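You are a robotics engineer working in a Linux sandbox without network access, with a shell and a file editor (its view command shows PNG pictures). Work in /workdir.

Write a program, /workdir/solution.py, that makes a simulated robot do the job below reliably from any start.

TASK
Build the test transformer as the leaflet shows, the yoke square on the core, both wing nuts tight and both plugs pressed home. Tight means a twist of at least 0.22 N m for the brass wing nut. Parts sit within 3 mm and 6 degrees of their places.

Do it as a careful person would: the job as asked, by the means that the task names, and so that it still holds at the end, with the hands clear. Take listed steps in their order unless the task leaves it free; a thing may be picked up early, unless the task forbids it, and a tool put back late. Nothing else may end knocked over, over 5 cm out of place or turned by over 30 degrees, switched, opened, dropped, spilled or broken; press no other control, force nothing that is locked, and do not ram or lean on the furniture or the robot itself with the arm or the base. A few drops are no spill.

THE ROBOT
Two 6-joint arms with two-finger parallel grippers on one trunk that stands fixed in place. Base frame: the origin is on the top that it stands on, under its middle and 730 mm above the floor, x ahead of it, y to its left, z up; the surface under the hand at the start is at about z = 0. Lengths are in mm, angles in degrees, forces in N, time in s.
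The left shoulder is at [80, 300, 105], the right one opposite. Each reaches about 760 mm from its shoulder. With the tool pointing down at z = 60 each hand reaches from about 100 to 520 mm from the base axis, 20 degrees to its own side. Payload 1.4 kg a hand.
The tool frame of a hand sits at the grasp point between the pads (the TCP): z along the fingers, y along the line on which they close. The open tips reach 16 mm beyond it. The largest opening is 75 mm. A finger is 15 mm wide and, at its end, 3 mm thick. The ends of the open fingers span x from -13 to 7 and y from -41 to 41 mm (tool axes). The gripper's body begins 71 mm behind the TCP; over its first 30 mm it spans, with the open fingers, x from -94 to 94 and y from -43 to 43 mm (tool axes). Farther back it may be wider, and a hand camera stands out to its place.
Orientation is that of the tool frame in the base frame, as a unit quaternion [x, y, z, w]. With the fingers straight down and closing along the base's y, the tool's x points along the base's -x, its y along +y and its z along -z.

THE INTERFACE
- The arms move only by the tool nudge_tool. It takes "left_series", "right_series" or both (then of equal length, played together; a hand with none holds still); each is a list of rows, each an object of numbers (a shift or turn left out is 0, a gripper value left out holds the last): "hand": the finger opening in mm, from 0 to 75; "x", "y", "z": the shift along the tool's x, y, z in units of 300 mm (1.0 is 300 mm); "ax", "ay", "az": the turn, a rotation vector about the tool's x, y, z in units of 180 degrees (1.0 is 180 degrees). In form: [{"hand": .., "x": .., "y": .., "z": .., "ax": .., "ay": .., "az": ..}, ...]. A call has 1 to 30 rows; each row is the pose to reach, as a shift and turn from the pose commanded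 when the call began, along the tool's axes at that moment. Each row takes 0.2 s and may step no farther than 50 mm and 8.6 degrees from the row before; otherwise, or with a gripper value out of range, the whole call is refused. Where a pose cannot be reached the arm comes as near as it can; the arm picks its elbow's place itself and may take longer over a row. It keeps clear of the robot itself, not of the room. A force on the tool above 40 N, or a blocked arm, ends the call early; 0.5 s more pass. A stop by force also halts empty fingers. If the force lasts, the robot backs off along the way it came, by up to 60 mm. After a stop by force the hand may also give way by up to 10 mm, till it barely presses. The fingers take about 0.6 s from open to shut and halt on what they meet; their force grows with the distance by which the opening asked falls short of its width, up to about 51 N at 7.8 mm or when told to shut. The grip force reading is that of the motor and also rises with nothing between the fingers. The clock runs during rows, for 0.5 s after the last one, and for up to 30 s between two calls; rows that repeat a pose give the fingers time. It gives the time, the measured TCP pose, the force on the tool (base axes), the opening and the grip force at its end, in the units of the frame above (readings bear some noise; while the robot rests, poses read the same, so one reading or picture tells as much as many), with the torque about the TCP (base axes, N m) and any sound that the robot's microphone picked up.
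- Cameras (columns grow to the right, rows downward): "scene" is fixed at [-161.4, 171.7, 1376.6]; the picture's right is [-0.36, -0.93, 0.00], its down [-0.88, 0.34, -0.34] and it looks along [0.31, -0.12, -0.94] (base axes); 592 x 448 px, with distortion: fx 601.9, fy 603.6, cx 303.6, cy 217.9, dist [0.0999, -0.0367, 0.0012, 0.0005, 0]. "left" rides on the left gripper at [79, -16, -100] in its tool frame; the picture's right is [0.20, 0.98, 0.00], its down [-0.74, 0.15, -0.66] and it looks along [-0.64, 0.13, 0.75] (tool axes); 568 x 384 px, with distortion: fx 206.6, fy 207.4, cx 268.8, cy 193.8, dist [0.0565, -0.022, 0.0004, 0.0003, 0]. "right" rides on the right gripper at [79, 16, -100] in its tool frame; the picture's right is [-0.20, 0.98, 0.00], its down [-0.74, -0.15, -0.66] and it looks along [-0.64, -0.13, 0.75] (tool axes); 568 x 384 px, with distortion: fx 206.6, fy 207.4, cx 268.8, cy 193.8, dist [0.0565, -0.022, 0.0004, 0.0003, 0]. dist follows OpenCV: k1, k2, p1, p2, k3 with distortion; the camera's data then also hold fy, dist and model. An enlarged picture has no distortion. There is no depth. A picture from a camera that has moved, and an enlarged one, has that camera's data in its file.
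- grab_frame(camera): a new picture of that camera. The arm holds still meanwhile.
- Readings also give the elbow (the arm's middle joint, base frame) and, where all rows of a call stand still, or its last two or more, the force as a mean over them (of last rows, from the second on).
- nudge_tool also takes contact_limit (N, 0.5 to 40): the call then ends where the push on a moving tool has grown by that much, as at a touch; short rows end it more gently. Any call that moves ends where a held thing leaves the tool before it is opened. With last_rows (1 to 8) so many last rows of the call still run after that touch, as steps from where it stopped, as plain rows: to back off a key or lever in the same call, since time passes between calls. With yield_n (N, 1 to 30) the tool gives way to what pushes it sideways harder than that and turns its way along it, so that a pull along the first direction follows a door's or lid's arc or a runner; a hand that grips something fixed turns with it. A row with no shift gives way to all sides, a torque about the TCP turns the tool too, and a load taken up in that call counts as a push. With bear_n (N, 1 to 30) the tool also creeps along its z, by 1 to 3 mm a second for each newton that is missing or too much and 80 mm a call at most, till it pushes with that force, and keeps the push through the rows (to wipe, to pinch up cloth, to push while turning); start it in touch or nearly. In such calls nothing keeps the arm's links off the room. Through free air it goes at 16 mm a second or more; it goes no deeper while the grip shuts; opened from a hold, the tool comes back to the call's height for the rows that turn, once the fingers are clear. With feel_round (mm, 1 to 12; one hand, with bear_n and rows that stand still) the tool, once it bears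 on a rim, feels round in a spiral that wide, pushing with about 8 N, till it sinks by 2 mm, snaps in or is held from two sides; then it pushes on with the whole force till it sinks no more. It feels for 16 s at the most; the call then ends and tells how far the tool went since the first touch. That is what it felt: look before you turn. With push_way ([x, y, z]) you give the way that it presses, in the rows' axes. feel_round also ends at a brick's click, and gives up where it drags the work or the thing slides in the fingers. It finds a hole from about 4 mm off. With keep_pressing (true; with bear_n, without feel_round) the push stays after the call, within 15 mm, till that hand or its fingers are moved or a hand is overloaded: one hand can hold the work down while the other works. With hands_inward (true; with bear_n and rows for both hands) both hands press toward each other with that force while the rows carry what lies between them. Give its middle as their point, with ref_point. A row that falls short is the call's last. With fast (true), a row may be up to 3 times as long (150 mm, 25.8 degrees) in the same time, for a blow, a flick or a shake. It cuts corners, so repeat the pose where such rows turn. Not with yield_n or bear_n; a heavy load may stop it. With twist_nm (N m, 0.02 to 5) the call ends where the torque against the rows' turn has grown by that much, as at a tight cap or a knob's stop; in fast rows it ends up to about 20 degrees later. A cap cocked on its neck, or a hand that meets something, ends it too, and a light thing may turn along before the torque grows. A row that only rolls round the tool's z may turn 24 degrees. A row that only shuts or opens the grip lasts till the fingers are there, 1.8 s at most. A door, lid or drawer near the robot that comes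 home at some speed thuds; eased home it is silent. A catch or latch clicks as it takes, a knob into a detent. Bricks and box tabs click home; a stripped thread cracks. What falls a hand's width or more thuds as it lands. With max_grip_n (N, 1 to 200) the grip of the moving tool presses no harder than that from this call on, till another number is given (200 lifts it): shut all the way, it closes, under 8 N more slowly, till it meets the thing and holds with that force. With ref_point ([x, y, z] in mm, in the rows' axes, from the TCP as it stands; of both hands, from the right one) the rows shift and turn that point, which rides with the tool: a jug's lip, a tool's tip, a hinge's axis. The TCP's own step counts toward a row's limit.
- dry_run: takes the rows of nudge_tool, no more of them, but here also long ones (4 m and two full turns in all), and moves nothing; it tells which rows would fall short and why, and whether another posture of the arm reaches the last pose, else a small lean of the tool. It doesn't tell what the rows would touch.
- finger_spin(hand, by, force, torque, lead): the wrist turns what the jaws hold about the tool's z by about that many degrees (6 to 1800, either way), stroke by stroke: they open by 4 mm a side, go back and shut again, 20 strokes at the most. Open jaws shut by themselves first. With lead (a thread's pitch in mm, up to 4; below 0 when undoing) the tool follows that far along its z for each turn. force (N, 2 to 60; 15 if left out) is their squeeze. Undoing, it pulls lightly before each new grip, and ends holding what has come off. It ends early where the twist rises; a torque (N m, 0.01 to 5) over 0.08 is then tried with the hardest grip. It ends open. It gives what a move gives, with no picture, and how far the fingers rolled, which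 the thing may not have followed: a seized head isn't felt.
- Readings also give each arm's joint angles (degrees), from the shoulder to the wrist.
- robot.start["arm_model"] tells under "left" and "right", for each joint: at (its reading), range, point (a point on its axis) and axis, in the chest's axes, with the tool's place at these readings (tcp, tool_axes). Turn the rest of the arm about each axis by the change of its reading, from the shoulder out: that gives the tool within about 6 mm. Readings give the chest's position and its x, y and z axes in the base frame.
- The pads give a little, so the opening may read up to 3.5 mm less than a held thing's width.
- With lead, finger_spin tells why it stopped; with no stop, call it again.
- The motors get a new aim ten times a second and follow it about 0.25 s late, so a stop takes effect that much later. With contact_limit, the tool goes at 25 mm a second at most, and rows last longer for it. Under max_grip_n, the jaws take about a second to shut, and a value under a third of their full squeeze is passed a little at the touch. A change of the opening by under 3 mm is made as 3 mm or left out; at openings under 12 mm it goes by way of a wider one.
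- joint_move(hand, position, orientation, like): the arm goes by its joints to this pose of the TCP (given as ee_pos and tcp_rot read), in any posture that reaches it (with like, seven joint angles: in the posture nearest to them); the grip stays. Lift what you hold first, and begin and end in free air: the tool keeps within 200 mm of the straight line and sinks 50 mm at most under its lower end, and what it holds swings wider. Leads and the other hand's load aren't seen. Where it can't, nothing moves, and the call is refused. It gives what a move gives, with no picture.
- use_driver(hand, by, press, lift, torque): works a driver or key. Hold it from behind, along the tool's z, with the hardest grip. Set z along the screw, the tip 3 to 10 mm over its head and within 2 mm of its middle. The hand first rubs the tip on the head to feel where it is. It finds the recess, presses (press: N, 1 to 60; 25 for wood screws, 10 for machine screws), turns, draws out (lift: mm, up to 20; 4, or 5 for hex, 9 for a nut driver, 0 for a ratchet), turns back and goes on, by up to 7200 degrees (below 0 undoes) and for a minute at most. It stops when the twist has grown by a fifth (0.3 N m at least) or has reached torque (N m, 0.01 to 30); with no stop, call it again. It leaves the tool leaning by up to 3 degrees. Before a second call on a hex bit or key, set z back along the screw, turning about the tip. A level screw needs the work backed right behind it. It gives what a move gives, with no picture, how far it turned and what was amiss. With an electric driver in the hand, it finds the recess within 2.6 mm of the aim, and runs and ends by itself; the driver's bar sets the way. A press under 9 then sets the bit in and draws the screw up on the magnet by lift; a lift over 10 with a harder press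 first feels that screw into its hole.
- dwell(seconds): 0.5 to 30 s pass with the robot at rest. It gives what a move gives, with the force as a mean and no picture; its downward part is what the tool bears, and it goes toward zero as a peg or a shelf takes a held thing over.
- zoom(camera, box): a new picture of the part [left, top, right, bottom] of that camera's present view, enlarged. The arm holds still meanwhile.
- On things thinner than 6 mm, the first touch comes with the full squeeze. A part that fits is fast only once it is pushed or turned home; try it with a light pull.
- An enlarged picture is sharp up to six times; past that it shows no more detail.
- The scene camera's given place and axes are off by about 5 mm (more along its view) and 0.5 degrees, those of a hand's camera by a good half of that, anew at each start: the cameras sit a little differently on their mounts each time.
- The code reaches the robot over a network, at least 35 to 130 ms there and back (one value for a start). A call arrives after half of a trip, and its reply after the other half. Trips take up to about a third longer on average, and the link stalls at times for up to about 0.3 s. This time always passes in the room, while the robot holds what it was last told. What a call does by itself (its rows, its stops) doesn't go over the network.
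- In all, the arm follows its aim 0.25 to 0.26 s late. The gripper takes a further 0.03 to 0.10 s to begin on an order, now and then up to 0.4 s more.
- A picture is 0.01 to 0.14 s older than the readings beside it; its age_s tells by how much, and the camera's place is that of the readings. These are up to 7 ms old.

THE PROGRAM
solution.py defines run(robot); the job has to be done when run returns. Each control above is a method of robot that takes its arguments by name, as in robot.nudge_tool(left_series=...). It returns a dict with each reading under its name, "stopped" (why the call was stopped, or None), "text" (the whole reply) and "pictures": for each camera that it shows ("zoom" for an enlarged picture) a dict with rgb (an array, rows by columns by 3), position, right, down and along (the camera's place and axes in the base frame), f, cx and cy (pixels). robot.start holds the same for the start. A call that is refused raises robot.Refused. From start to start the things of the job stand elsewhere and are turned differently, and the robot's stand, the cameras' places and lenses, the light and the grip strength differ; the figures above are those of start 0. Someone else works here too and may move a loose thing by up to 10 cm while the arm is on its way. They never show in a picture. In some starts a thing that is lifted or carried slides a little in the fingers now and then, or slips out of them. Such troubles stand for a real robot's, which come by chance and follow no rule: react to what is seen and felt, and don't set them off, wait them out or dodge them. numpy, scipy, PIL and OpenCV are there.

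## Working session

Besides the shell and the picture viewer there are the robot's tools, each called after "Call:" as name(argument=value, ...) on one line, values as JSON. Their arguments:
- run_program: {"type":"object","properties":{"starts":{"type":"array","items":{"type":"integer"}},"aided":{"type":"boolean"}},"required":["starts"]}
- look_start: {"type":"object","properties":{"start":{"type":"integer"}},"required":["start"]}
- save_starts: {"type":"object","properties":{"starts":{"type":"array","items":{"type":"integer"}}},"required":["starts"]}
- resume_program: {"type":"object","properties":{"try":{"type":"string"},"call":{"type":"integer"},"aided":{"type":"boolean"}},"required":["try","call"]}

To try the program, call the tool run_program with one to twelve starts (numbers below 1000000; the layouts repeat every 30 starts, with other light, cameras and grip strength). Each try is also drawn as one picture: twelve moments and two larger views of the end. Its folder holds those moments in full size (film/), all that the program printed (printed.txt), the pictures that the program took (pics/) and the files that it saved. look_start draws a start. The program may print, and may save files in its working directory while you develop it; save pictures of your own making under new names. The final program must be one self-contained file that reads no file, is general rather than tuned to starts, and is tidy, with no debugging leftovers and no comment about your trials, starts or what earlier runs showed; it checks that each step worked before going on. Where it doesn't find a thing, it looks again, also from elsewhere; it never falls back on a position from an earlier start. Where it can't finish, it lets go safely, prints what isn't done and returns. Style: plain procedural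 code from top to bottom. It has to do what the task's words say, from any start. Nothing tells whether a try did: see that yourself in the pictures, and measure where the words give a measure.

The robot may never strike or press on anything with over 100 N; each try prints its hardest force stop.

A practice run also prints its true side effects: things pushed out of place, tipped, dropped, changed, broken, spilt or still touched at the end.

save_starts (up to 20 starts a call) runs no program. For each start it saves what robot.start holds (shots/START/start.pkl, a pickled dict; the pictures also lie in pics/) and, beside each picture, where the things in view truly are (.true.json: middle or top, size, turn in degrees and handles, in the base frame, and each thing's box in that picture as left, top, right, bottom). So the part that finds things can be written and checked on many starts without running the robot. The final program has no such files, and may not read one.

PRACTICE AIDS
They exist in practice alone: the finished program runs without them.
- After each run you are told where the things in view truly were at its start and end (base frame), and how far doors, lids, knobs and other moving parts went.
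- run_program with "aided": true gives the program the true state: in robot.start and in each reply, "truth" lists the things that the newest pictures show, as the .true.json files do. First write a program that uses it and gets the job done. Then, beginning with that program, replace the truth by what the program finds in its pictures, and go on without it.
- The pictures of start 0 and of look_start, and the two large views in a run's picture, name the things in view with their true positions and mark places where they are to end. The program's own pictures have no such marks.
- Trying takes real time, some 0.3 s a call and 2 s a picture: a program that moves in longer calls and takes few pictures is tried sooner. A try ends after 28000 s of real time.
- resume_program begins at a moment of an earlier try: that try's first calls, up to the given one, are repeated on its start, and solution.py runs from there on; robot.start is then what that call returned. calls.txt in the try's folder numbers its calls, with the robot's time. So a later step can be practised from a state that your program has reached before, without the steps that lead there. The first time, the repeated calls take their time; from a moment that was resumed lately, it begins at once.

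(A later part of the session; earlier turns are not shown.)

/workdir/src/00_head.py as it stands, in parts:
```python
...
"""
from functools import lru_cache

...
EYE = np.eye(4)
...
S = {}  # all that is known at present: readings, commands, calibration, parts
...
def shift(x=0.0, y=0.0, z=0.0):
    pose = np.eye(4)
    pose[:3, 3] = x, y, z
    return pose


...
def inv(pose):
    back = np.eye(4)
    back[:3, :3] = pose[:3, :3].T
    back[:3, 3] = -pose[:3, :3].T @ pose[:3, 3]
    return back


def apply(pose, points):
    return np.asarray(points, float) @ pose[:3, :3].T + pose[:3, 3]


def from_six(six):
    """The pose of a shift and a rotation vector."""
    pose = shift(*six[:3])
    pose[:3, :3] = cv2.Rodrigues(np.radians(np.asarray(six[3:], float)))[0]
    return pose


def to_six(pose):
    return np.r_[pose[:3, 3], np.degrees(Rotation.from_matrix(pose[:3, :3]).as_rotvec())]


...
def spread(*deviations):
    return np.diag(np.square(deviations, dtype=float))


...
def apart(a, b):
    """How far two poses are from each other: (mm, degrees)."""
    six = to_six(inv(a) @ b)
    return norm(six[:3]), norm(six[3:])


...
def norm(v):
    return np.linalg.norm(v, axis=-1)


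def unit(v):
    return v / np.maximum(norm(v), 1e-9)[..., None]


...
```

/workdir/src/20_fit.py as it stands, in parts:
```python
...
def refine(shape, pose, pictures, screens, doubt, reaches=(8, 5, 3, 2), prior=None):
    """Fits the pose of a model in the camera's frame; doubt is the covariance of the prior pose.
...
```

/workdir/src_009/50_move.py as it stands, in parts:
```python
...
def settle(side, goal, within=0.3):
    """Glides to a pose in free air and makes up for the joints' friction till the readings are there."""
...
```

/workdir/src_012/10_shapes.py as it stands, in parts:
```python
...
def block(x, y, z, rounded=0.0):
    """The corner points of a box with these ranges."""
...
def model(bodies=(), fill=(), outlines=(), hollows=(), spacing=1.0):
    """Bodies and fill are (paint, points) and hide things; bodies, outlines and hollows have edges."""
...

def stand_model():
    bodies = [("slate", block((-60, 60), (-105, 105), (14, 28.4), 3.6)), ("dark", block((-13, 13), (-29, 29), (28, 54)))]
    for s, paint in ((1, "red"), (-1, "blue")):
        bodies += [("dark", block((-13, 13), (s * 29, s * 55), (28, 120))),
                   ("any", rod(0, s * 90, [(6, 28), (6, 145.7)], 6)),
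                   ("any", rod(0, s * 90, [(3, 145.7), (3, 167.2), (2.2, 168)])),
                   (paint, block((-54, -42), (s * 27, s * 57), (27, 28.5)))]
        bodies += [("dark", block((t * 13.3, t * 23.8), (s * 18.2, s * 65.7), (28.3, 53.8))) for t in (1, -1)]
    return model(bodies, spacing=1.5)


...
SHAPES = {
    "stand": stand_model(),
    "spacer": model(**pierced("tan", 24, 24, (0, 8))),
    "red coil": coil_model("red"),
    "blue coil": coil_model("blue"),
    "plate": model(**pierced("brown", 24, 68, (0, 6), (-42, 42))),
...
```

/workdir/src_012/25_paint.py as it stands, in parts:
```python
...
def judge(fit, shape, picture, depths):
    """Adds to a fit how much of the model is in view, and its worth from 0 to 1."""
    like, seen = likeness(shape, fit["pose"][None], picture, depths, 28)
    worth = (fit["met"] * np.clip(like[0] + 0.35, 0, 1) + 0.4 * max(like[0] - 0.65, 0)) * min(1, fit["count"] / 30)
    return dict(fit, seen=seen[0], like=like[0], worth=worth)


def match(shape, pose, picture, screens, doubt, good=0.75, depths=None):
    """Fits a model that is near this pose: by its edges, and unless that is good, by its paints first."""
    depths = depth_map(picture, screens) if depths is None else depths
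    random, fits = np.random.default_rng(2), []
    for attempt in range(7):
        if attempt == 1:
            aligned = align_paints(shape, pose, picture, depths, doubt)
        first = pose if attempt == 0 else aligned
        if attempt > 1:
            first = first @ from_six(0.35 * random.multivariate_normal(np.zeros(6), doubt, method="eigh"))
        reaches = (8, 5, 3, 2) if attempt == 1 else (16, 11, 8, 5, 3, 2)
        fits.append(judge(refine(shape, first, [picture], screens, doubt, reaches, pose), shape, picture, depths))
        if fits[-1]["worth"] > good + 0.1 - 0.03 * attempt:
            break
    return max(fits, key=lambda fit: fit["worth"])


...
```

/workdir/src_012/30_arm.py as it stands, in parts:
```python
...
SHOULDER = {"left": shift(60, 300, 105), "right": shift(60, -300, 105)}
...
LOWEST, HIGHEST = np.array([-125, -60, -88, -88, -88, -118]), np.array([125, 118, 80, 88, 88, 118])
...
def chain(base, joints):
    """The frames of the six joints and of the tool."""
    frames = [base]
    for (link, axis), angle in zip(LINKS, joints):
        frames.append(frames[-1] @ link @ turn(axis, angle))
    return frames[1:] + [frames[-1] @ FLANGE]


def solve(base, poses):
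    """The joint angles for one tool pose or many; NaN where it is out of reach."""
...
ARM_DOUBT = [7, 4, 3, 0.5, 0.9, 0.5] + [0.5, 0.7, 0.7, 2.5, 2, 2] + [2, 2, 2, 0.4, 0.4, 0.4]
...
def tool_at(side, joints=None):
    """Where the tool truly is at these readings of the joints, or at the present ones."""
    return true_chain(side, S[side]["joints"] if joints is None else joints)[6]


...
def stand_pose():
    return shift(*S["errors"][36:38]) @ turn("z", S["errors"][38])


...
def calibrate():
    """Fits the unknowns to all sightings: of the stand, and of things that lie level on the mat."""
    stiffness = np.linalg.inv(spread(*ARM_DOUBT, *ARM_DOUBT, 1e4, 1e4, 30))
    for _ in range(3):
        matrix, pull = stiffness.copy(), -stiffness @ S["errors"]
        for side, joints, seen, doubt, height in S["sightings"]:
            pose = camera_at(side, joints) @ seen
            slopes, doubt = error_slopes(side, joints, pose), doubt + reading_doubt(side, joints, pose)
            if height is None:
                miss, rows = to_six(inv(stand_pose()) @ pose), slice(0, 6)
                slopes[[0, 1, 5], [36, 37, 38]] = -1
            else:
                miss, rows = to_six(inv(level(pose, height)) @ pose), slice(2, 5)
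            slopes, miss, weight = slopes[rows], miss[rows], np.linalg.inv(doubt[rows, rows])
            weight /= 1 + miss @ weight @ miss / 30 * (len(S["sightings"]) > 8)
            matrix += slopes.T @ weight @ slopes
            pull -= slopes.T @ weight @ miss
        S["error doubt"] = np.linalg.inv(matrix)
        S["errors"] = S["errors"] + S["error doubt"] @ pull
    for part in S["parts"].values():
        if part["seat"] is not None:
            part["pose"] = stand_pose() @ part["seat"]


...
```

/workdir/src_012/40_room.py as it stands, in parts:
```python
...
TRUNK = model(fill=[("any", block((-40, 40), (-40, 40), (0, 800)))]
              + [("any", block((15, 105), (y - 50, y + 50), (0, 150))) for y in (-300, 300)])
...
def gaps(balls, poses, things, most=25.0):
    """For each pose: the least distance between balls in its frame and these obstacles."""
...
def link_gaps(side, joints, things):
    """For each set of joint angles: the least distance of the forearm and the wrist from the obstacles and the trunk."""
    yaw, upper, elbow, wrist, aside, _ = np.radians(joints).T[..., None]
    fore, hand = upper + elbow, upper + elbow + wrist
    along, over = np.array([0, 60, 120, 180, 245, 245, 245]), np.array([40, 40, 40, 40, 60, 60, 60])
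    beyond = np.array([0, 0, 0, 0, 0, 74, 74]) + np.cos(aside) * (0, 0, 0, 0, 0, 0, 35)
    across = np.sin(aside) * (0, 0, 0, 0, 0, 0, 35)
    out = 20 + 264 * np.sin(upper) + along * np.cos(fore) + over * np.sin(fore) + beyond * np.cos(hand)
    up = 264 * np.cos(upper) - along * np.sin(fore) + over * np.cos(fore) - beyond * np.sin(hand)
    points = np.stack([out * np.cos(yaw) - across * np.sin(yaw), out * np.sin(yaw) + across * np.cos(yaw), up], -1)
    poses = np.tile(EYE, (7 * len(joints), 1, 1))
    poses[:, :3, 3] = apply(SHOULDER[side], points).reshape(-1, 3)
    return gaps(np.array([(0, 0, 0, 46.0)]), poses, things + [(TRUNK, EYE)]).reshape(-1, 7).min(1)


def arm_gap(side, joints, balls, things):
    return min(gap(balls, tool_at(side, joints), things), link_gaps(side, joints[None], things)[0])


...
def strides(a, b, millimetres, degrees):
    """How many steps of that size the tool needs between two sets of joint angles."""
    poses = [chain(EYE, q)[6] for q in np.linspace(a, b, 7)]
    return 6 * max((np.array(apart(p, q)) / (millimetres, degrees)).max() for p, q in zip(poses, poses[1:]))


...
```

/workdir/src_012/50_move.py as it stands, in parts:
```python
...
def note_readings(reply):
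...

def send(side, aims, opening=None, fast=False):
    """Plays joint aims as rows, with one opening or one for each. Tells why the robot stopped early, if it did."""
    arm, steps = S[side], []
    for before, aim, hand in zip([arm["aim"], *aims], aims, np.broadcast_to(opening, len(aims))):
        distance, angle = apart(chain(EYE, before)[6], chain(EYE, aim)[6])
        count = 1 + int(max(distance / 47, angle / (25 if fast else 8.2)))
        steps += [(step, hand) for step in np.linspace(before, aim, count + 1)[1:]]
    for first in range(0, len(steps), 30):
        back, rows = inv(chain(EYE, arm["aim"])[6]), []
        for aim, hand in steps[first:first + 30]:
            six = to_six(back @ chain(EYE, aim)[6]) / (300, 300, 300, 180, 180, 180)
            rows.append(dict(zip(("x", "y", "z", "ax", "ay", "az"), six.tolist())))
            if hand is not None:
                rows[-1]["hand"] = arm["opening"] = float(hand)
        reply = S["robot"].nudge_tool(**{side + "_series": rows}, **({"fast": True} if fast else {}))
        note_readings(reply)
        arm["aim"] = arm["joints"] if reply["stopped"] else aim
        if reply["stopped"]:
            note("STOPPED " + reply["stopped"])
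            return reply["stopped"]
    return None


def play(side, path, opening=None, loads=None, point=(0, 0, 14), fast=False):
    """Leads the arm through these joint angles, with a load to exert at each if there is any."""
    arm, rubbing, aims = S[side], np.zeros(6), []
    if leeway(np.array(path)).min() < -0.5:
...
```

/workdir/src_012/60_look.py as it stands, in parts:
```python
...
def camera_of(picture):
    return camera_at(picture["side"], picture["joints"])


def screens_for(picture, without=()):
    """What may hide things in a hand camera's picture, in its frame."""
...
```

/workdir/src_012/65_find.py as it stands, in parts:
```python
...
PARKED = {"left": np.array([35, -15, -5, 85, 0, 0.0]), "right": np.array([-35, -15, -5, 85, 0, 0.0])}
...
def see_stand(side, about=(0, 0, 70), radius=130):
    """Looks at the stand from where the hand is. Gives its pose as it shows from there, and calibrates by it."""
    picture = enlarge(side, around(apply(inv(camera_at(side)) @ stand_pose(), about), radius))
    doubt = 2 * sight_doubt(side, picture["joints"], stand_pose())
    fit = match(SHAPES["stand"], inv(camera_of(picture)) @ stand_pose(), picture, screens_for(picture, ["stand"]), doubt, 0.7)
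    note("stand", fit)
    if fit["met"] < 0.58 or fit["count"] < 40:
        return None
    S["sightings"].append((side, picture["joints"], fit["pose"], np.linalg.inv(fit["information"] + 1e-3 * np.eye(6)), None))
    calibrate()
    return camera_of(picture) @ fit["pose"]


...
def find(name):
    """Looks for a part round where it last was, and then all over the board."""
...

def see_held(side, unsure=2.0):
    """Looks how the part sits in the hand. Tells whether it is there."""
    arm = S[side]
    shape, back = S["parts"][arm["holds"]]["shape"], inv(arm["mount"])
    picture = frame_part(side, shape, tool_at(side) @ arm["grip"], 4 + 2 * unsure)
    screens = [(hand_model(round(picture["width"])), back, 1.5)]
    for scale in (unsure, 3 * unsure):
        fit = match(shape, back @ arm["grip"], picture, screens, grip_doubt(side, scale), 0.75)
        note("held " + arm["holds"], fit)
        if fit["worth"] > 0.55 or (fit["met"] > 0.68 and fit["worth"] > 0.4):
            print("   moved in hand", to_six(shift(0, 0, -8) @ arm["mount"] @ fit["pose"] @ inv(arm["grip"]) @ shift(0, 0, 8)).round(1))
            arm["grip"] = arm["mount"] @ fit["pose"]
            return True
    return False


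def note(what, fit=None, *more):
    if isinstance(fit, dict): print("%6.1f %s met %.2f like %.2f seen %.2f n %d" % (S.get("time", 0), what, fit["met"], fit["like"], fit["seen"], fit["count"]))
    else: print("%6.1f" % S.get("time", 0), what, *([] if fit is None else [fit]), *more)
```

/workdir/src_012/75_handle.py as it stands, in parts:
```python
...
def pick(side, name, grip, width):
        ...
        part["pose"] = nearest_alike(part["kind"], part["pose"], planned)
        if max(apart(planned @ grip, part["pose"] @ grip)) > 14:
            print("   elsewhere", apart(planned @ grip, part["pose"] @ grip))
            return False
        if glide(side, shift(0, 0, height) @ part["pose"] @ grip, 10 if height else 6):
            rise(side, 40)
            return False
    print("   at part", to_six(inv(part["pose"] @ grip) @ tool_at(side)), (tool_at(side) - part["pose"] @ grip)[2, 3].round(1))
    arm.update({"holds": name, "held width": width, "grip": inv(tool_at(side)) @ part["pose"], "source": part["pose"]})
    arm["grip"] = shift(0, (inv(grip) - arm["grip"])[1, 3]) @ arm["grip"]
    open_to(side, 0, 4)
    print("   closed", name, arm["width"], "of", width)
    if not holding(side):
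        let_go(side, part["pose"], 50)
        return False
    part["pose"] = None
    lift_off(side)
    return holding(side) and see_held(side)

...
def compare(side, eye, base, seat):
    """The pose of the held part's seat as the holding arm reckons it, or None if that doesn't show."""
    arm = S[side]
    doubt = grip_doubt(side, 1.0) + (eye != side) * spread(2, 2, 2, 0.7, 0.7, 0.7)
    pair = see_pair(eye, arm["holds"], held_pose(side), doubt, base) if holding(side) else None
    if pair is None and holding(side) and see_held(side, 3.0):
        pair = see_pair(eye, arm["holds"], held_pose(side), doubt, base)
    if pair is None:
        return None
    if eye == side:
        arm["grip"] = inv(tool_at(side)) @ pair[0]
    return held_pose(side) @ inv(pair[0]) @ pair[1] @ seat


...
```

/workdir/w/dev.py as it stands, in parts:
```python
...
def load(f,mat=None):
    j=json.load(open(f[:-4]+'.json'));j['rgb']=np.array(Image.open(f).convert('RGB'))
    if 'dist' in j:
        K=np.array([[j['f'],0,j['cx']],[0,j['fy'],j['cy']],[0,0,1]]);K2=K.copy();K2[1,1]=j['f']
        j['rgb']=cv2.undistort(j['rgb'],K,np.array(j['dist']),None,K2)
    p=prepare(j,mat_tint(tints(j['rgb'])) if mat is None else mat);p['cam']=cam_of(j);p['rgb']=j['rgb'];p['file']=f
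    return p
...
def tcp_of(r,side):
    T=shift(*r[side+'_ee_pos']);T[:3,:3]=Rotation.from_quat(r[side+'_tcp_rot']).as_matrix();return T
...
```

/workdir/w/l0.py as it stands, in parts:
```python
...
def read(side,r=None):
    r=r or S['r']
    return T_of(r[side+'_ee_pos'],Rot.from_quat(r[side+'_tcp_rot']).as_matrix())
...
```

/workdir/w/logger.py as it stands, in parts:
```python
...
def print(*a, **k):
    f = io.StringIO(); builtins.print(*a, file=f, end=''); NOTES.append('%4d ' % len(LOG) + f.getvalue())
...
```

```bash
cd /workdir/w; python3 - <<'E'
import pickle,glob,re,collections
C=collections.Counter()
for f in sorted(glob.glob('/workdir/runs/01[0-2]_*/log.pkl')):
    L=pickle.load(open(f,'rb'))
    for i,e in enumerate(L):
        t=e['reply'].get('text','')
        for l in t.split('\n'):
            if not re.match(r'(time|left_|right_|chest)',l): C[re.sub(r'-?[\d.]+','#',l)[:260]]+=1
for k,v in C.most_common(30): print(v,k)
E
cat smoke.py; cat dev.py | head -60
```

```text
2645 left joints allow a turn about the tool's z of: [#, #]
1911 # times; it has an f, cx and cy of its own
1115 right joints allow a turn about the tool's z of: [#, #]
610 stopped in row # (left hand): the held thing left the tool; the commanded pose is now the measured one
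15 stops so far: #, the hardest at # N
6 stopped in row # (right hand): the held thing left the tool; the commanded pose is now the measured one
4 right hand out of reach, approached as far as the arm can: row # (row #: joint # at its end (# is at the shoulder); short by # mm and # degrees)
2 stopped in row # (right hand): the force on the tool passed its limit at # N (the readings are from after the stop); the commanded pose is now the measured one
1 right hand out of reach, approached as far as the arm can: row # (row #: the arm would meet the robot's body; short by # mm and # degrees)
1 heard: thud
# control flow, reach and clearance of the whole job with a perfect arm and perfect eyes
from t8 import *
import traceback
G=vars(dev);EV=[];TRUE={};NUT={}
def fplay(side,path,opening=None,loads=None,point=None,fast=False):
    arm=S[side]
    if leeway(np.array(path)).min()<-.5: EV.append('REACH@'+sys._getframe(1).f_code.co_name+'/'+sys._getframe(2).f_code.co_name);return 'out of reach'
    ops=np.broadcast_to(opening,len(path));who=sys._getframe(1).f_code.co_name
    for q,o in list(zip(path,ops)):
        if o is not None: fopen(side,o,0)
        if who in('travel',) or np.abs(q-arm['joints']).max()>.5:
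            th=obstacles(side,[S.get('now')]);nm=['room','forearm','wrist']+[k for k,p in S['parts'].items() if p['pose'] is not None and k!=S.get('now')]
            b=hand_balls(side,round(arm['width']));T=tool_at(side,q)
            if arm_gap(side,q,b,th)<-1:
                g=[min(gap(b,T,[t]),link_gaps(side,q[None],[t])[0]) for t in th];e='HIT %s@%s'%(nm[int(np.argmin(g))] if min(g)<-1 else 'trunk',who)
                if not any(x.startswith(e) for x in EV[-3:]): EV.append(e+' %.0f'%min(g))
        arm['joints']=arm['aim']=q
    S['time']+=.5+.2*len(path);arm['moment']=np.array([0,0,.5])
def fopen(side,o,rows=3):
    arm=S[side];arm['opening']=o;arm['width']=max(o,arm['held width']-.5) if arm['holds'] else (33 if o==0 and 'nut' in S.get('now','') else o)
def fpair(eye,name,pose,doubt,base):
    if 'plug' in name and not any(S[s]['holds'] for s in SIDES):
        NUT[name]=NUT.get(name,0)+1
        if NUT[name]>1: pose=S['parts'][base]['pose']@HOME
    return pose,S['parts'][base]['pose']
def fnut(side,name,u=4):
    p=S['parts'][name];NUT[name]=NUT.get(name,0)+1;y=p['seat'][1,3]
    p['seat']=shift(0,y,160-3*min(NUT[name]-1,2))@turn('z',70*NUT[name]);p['pose']=stand_pose()@p['seat'];return p['pose']
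def ffind(name):
    p=S['parts'][name];p['pose']=shift(*(p['last']-TRUE[name][:3,3])*(1,1,0)*.85)@TRUE[name];TRUE[name]=p['pose'];return True
def fnote(what,*a):
    if what.startswith('PLAN'): EV.append('%s%s %s'%(a[0][0],'' if a[1] else '~',a[2][5:].replace(' ','')))
    elif what[:4] in('WENT','PUSH','FELL'): EV.append(what)
_tr=G['travel'];_w=G['watch']
def ftravel(side,goal,opening=None):
    r=_tr(side,goal,opening)
    if not r: EV.append('NOWAY@'+sys._getframe(1).f_code.co_name)
    return r
def fwatch(*a):
    r=_w(*a)
    if not r: EV.append('NOWATCH')
    return r
G.update(play=fplay,open_to=fopen,see_pair=fpair,see_nut=fnut,find=ffind,note=fnote,print=lambda*a:0,snap=lambda*a:0,travel=ftravel,watch=fwatch,
  see_part=lambda*a:True,see_held=lambda*a:True,see_stand=lambda*a:None)
for n in map(int,sys.argv[1:]):
    world(n);S['headroom']=95;S['error doubt']=np.eye(39);NUT.clear();t0=time.time();line='';P=S['parts']
    for k,nm in enumerate(LOOSE):
        if P[nm]['pose'] is None: P[nm]['pose']=stand_pose()@shift(-100,-200-12*k)@turn('z',n*40)@rests(P[nm]['kind'])[0][0]
    for st in STEPS:
        EV.clear();S['now']=st[0];swap_twins(st[0],True);TRUE.update({k:p['pose'] for k,p in P.items()})
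        try: ok=fit_part(*st)
        except Exception: traceback.print_exc();ok=False
        if not ok or any(e[0].isupper() for e in EV) or len(EV)>2 or '-v' in os.environ.get('V',''): line+=' |%s: %s'%(st[0],', '.join(EV[:12]))
        if not ok: line+=' FAILED';break
    print(n,'%.0fs sim %.0f'%(time.time()-t0,S['time']),line,flush=True)
import os
os.environ['OMP_NUM_THREADS']=os.environ['OPENBLAS_NUM_THREADS']='1'
import glob,json,pickle,sys
import numpy as np
from PIL import Image
np.set_printoptions(precision=2,suppress=True,linewidth=170)
for f in sorted(glob.glob('/workdir/src/*.py')): exec(compile(open(f).read(),f,'exec'))
def cam_of(j):
    T=np.eye(4);R=np.array([j['right'],j['down'],j['along']]).T
    u,_,v=np.linalg.svd(R);T[:3,:3]=u@v;T[:3,3]=j['position'];return T
def load(f,mat=None):
    j=json.load(open(f[:-4]+'.json'));j['rgb']=np.array(Image.open(f).convert('RGB'))
    if 'dist' in j:
        K=np.array([[j['f'],0,j['cx']],[0,j['fy'],j['cy']],[0,0,1]]);K2=K.copy();K2[1,1]=j['f']
        j['rgb']=cv2.undistort(j['rgb'],K,np.array(j['dist']),None,K2)
    p=prepare(j,mat_tint(tints(j['rgb'])) if mat is None else mat);p['cam']=cam_of(j);p['rgb']=j['rgb'];p['file']=f
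    return p
def overlay(pic,items,screens=(),scale=2,gap=4):
    im=cv2.resize(pic['rgb'],None,fx=scale,fy=scale,interpolation=cv2.INTER_CUBIC)
    for k,(shape,pose) in enumerate(items):
        others=[(s,p,-0.12) for j,(s,p) in enumerate(items) if j!=k]
        e=seen_edges(shape,pose,pic,[*screens,*others],gap=gap,most=3000)
        if not len(e): continue
        px,n=project_edges(e,pose,pic)
        pl,cl=find_steps(pic,px,n,2)
        ok=np.abs(pl).min(1)<1
        for u,o in zip(px,ok):
            cv2.circle(im,tuple(((u+.5)*scale*8-4).astype(int)),8,(0,255,0) if o else (255,0,255),-1,cv2.LINE_AA,3)
    return im
def tile(ims,cols,out):
    h=max(i.shape[0] for i in ims);w=max(i.shape[1] for i in ims)
    S_=np.zeros((h*((len(ims)+cols-1)//cols),w*cols,3),np.uint8)
    for k,i in enumerate(ims): S_[k//cols*h:k//cols*h+i.shape[0],k%cols*w:k%cols*w+i.shape[1]]=i
    Image.fromarray(S_).save(out)
def ray(pic,u,cam=None):
    cam=pic['cam'] if cam is None else cam
    return cam[:3,3],cam[:3,:3]@np.r_[(np.array(u)-pic['middle'])/pic['f'],1]
def on_z(pic,u,z,cam=None):
    o,d=ray(pic,u,cam);return o+d*(z-o[2])/d[2]
def on_axis(pic,u,k,val,cam=None):
    o,d=ray(pic,u,cam);return o+d*(val-o[k])/d[k]
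def tcp_of(r,side):
    T=shift(*r[side+'_ee_pos']);T[:3,:3]=Rotation.from_quat(r[side+'_tcp_rot']).as_matrix();return T
def zooms(run):
    L=pickle.load(open(run+'/log.pkl','rb'));last=None;Z=[]
    fs=sorted(glob.glob(run+'/pics/*zoom.png'))
    for e in L:
        if 'left_ee_pos' in e[2]: last=e[2]
        if e[0]=='zoom': Z.append((fs[len(Z)],e[1]['camera'],last))
    return Z
def rough_hand(w):
    B=[]
    for s in(1,-1):
        h=w/2
        B.append(np.array([(6,h,16),(-5,h,16),(6,h+3,16),(-5,h+3,16),(6,h,-60),(6,h+24,-60),(-75,h,-60),(-75,h+24,-60)])*(1,s,1))
    B.append(block((-94,10),(-62,62),(-85,-57)))
    return model(fill=B)
def fit_dims(build,names,x0,views,rounds=4,verbose=True,fixed=(),reach=3):
    """views: list of dict(pic,pose,screens,doubt). ICP-like joint fit of dims and poses."""
    from scipy.spatial import cKDTree
```

```bash
cd /workdir/runs; for s in 0 2 5 8 14 19; do echo == $s; grep -E "SNAP over|dab [1-3] " 012_start$s/notes.txt | awk '/SNAP/{printf "\n%s %s:",$4,$5;next}{printf " %s",$(NF-2)}' ; echo; done; grep -c STOPPED 012_start19/notes.txt; grep -E "STOPPED|nut at" 012_start19/notes.txt | cut -c1-120 | head -30; grep -h -B3 -A3 "force on the tool" 012_start*/notes.txt | cut -c1-170
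```

```text
== 0

left spacer: 59.7
right spacer: 63.7
red coil: 54.7 56.5 55.1
blue coil: 54.0
plate t: 0.2
yoke t: 0.0
bar t: 23.9 24.4 22.5 26.2 23.5 23.9
bar t: 22.9 23.9 23.1
left nut:
left nut:
== 2

left spacer: 60.2
right spacer: 64.9 64.7 64.3
right spacer: 59.1
red coil: 51.6
blue coil: 53.4
plate t: 1.0
yoke t: 0.5
bar t: 25.8 22.2 21.9
left nut: 7.2 8.1
== 5

left spacer: 59.5
right spacer: 58.8
red coil: 51.7
blue coil: 52.3
plate t: 1.2
yoke t: 0.5 0.1
bar t: 24.5 21.1 22.9 20.7 24.8 22.2
bar t: 20.7 23.2 20.9 25.0
bar t: 22.9 22.9 21.9
bar t: 22.9 20.4 21.2
left nut: 8.0 7.8 8.0
== 8

left spacer: 60.0
right spacer: 65.3 65.2 57.5
== 14

left spacer: 59.8
right spacer: 59.8
red coil: 59.1 51.8
blue coil: 58.1 52.6
plate t: 2.3
yoke t: 0.7
bar t: 23.3 19.3
left nut: 1.7
== 19

left spacer: 60.4
right spacer: 61.8
red coil: 52.9
blue coil: 51.7
plate t: 1.3
yoke t: 0.4 0.5
bar t: 24.3 23.3 21.7
left nut: 3.0 2.5
right nut: 5.1 0.6
3
 112  213.8 STOPPED stopped in row 5 (right hand): the held thing left the tool; the commanded pose is now the measured 
 247  518.3 STOPPED stopped in row 4 (right hand): the held thing left the tool; the commanded pose is now the measured 
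 275    nut at [ -0.31  89.21 159.54] axis [-0.01 -0.    1.  ] yaw 180
 279    nut at [ -0.28  91.39 159.06] axis [0.01 0.01 1.  ] yaw 51
 281    nut at [  0.25  91.27 158.81] axis [0.   0.01 1.  ] yaw 51
 283    nut at [  0.15  91.   158.25] axis [0.01 0.   1.  ] yaw 49
 285    nut at [ -0.07  91.26 157.88] axis [0.01 0.   1.  ] yaw 48
 287    nut at [  0.34  91.33 156.34] axis [0.01 0.01 1.  ] yaw 48
 289    nut at [ -0.16  90.79 157.35] axis [ 0. -0.  1.] yaw 49
 291    nut at [  0.42  91.48 155.71] axis [0.01 0.01 1.  ] yaw 50
 293    nut at [ -0.04  91.1  155.79] axis [0.01 0.01 1.  ] yaw 50
 295    nut at [ -0.93  90.86 154.34] axis [0.01 0.01 1.  ] yaw 49
 297    nut at [ -0.2   90.77 154.93] axis [0.01 0.01 1.  ] yaw 49
 299    nut at [  0.16  91.69 153.6 ] axis [0.01 0.01 1.  ] yaw 50
 301    nut at [ -0.24  90.77 154.1 ] axis [0.   0.01 1.  ] yaw 49
 302  659.7 STOPPED stopped in row 11 (left hand): the held thing left the tool; the commanded pose is now the measured 
 304    nut at [  0.19  88.8  152.66] axis [0.01 0.   1.  ] yaw 168
 312    nut at [  0.71  90.61 152.46] axis [ 0.01 -0.01  1.  ] yaw 158
```

```bash
cd /workdir; cat > /tmp/ed1.py <<'E'
import re
def sub(f,a,b,n=1):
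    s=open('src/'+f).read()
    assert s.count(a)>=1,(f,a)
    assert n==0 or s.count(a)==n,(f,a,s.count(a))
    open('src/'+f,'w').write(s.replace(a,b))
# 1 match
sub('25_paint.py','''    """Fits a model that is near this pose: by its edges, and unless that is good, by its paints first."""
''','''    """Fits a model that is near this pose: by its edges, and unless that is good, by its paints first.

    A fit that could slide along the edges which it has met is also tried farther along them.
    """
''')
sub('25_paint.py','''    random, fits = np.random.default_rng(2), []
    for attempt''','''    random, fits = np.random.default_rng(2), []

    def fit_from(first, reaches=(8, 5, 3, 2)):
        return judge(refine(shape, first, [picture], screens, doubt, reaches, pose), shape, picture, depths)

    for attempt''')
sub('25_paint.py','''        reaches = (8, 5, 3, 2) if attempt == 1 else (16, 11, 8, 5, 3, 2)
        fits.append(judge(refine(shape, first, [picture], screens, doubt, reaches, pose), shape, picture, depths))
''','''        fits.append(fit_from(first) if attempt == 1 else fit_from(first, (16, 11, 8, 5, 3, 2)))
''')
sub('25_paint.py','''    return max(fits, key=lambda fit: fit["worth"])
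''','''    best, before = max(fits, key=lambda fit: fit["worth"]), None
    for _ in range(2):
        if best is not before and best["support"] < 0.45 and best["met"] > 0.5:
            slid = [fit_from(best["pose"] @ from_six(pixels * best["slide"])) for pixels in (-30, -20, -10, 10, 20, 30)]
            best, before = max(best, *slid, key=lambda fit: fit["worth"] + 0.3 * fit["support"]), best
    return best
''')
# 2 anchoring
sub('65_find.py','''def see_held(side, unsure=2.0):''','''def note_grip(side, grip, play=1.0):
    """Notes how a part was seen in the hand, but for what the pads would not let it do."""
    arm, pad = S[side], shift(0, 0, 8)
    most = np.array([99, play, 99, 2.5 * play, 180, 2.5 * play])
    slip = np.clip(to_six(inv(pad) @ grip @ arm["taken at"] @ pad), -most, most)
    arm["grip"] = pad @ from_six(slip) @ inv(arm["taken at"] @ pad)


def see_held(side, unsure=2.0):''')
sub('65_find.py','def note_grip(side, grip, play=1.0)','def note_grip(side, grip, slack=1.0)')
sub('65_find.py','[99, play, 99, 2.5 * play, 180, 2.5 * play]','[99, slack, 99, 2.5 * slack, 180, 2.5 * slack]')
sub('65_find.py','''            arm["grip"] = arm["mount"] @ fit["pose"]
''','''            note_grip(side, arm["mount"] @ fit["pose"])
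''')
sub('75_handle.py','''        arm["grip"] = inv(tool_at(side)) @ pair[0]
''','''        note_grip(side, inv(tool_at(side)) @ pair[0])
''')
sub('75_handle.py','''    arm.update({"holds": name, "held width": width, "grip": inv(tool_at(side)) @ part["pose"], "source": part["pose"]})
    arm["grip"] = shift(0, (inv(grip) - arm["grip"])[1, 3]) @ arm["grip"]
''','''    arm.update({"holds": name, "held width": width, "taken at": grip, "source": part["pose"]})
    note_grip(side, inv(tool_at(side)) @ part["pose"], 0.0)
''')
# 4 calibrate
sub('30_arm.py','''    stiffness = np.linalg.inv(spread(*ARM_DOUBT, *ARM_DOUBT, 1e4, 1e4, 30))
''','''    stiffness, before = np.linalg.inv(spread(*ARM_DOUBT, *ARM_DOUBT, 1e4, 1e4, 30)), stand_pose()
''')
sub('30_arm.py','''        if part["seat"] is not None:
            part["pose"] = stand_pose() @ part["seat"]
''','''        if part["pose"] is not None:
            part["pose"] = stand_pose() @ inv(before) @ part["pose"]
''')
# 7 own body
sub('40_room.py','''def arm_gap(side, joints, balls, things):''','''def camera_gaps(side, joints):
    """For each set of joint angles: the least distance of the hand's camera from its own upper arm and shoulder."""
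    _, upper, elbow, wrist, aside, roll = np.radians(joints).T
    off = -18 if side == "left" else 18
    y, z = off * np.cos(roll) + 130 * np.sin(roll), off * np.sin(roll) - 130 * np.cos(roll)
    beyond, across = 74 + 59 * np.cos(aside) - y * np.sin(aside), 59 * np.sin(aside) + y * np.cos(aside)
    plane = 264j + (245 + 60j + (beyond + 1j * z) * np.exp(-1j * wrist)) * np.exp(-1j * elbow)
    from_arm = np.hypot(np.abs(plane - 1j * np.clip(plane.imag, 0, 264)), across) - 42
    plane = 20 + plane * np.exp(-1j * upper)
    return np.minimum(from_arm, np.hypot(np.abs(plane - 1j * np.minimum(plane.imag, 0)), across) - 48) - 24


def arm_gap(side, joints, balls, things):''')
sub('40_room.py','''    return gaps(np.array([(0, 0, 0, 46.0)]), poses, things + [(TRUNK, EYE)]).reshape(-1, 7).min(1)
''','''    least = gaps(np.array([(0, 0, 0, 46.0)]), poses, things + [(TRUNK, EYE)]).reshape(-1, 7).min(1)
    return np.minimum(least, camera_gaps(side, joints))
''')
sub('50_move.py','''    arm, steps = S[side], []
    for before, aim, hand in zip([arm["aim"], *aims], aims, np.broadcast_to(opening, len(aims))):
        distance, angle = apart(chain(EYE, before)[6], chain(EYE, aim)[6])
        count = 1 + int(max(distance / 47, angle / (25 if fast else 8.2)))
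''','''    arm, steps, aims = S[side], [], np.clip(aims, LOWEST - 1.5, HIGHEST + 1.5)
    for before, aim, hand in zip([arm["aim"], *aims], aims, np.broadcast_to(opening, len(aims))):
        count = 1 + int(strides(before, aim, 47, 25 if fast else 8.2))
''')
sub('50_move.py','''            return reply["stopped"]
    return None
''','''            return reply["stopped"]
        if "out of reach" in reply["text"]:
            note("STOPPED out of reach")
            settle(side, reply[side + "_joint angles"])
            return "out of reach"
    return None
''')
sub('50_move.py','''def send(side, aims''','''def settle(side, angles):
    """Commands the pose that the arm has, after it fell short of its aim by an unknown amount."""
    arm = S[side]
    arm["aim"], attitude = arm["joints"], Rotation.from_matrix(arm["reading"][:3, :3]).as_quat()
    with suppress(S["robot"].Refused):
        note_readings(S["robot"].joint_move(hand=side, position=arm["reading"][:3, 3].tolist(),
                                            orientation=attitude.tolist(), like=list(angles)))


def send(side, aims''')
sub('00_head.py','from functools import','from contextlib import suppress\nfrom functools import')
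# 8 clamped stand
sub('10_shapes.py','''def stand_model():
    bodies = [("slate", block((-60, 60), (-105, 105), (14, 28.4), 3.6)), ("dark", block((-13, 13), (-29, 29), (28, 54)))]
''','''def stand_model(*more):
    bodies = [("slate", block((-60, 60), (-105, 105), (14, 28.4), 3.6)), ("dark", block((-13, 13), (-29, 29), (28, 54))), *more]
''')
sub('10_shapes.py','''    "spacer": model(''','''    "stand with bar": stand_model(("steel", block((-11, 11), (-102, 102), (146, 154)))),
    "spacer": model(''')
sub('65_find.py','''    fit = match(SHAPES["stand"], inv(camera_of(picture)) @ stand_pose(), picture, screens_for(picture, ["stand"]), doubt, 0.7)
''','''    fit = match(S["parts"]["stand"]["shape"], inv(camera_of(picture)) @ stand_pose(), picture,
                screens_for(picture, ["stand"]), doubt, 0.7)
''')
E
python3 /tmp/ed1.py; python3 - <<'E'
import sys;sys.path.insert(0,'/workdir/w')
from dev import *
r=np.random.default_rng(0);J=r.uniform(LOWEST,HIGHEST,(2000,6))
for side,o in(('left',-18),('right',18)):
    g=camera_gaps(side,J);e=[]
    for q,x in zip(J,g):
        F=chain(EYE,q);c=apply(F[6],(86,o,-107));a,b=F[1][:3,3],F[2][:3,3];t=np.clip((c-a)@unit(b-a),0,264)
        e.append(min(norm(c-a-t*unit(b-a))-66,norm(c-(0,0,min(c[2],0)))-72)-x)
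    print(side,np.abs(e).max(),(g<8).mean(),camera_gaps(side,PARKED[side][None]))
import pickle
L=pickle.load(open('/workdir/runs/012_start0/log.pkl','rb'))
for c in range(424,435):
    e=L[c-1]
    if 'right_ee_pos' in e['reply']:
        q=solve(SHOULDER['right'],tcp_of(e['reply'],'right'));print(c,q,camera_gaps('right',q[None]),e['reply']['text'][e['reply']['text'].find('right hand'):][:150] if 'right hand' in e['reply']['text'] else '')
print(L[0]['reply'].keys(), L[3]['reply'].keys())
E
```

```text
left 0.2997493639492177 0.047 [69.11]
right 0.29999949134565895 0.0535 [69.11]
424 [-19.04 -27.58  59.06  34.11  19.74 -47.01] [45.1] 
425 [-19.15 -27.56  59.05  34.15  19.79 -47.12] [45.25] 
426 [-18.89 -30.64  46.85  48.93  19.76 -46.69] [45.75] 
427 [-24.43 -27.3   47.3   51.11  21.3  -16.71] [-3.93] right hand out of reach, approached as far as the arm can: row 6 (row 6: the arm would meet the robot's body; short by 2.0 mm and 5.0 degrees)
right j
429 [ -29.26  -39.67   56.97   56.94   29.76 -116.99] [127.02] right hand out of reach, approached as far as the arm can: row 13 (row 13: joint 6 at its end (1 is at the shoulder); short by 1.0 mm and 10.0 degrees
430 [-20.31 -28.8   52.63  45.33  21.97 -39.03] [15.99] 
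432 [ -29.6   -33.07   56.93   51.23   28.17 -117.35] [144.56] right hand out of reach, approached as far as the arm can: row 10 (row 10: joint 6 at its end (1 is at the shoulder); short by 3.0 mm and 10.0 degrees
433 [-28.13 -12.84  46.99  39.98  20.17 -12.82] [23.13] 
434 [-28.77 -11.76  46.96  39.54  20.09  -6.59] [25.48] 
dict_keys(['stopped', 'text', '2.11 times; it has an f, cx and cy of its own']) dict_keys(['stopped', 'text', '6.01 times; it has an f, cx and cy of its own'])
```

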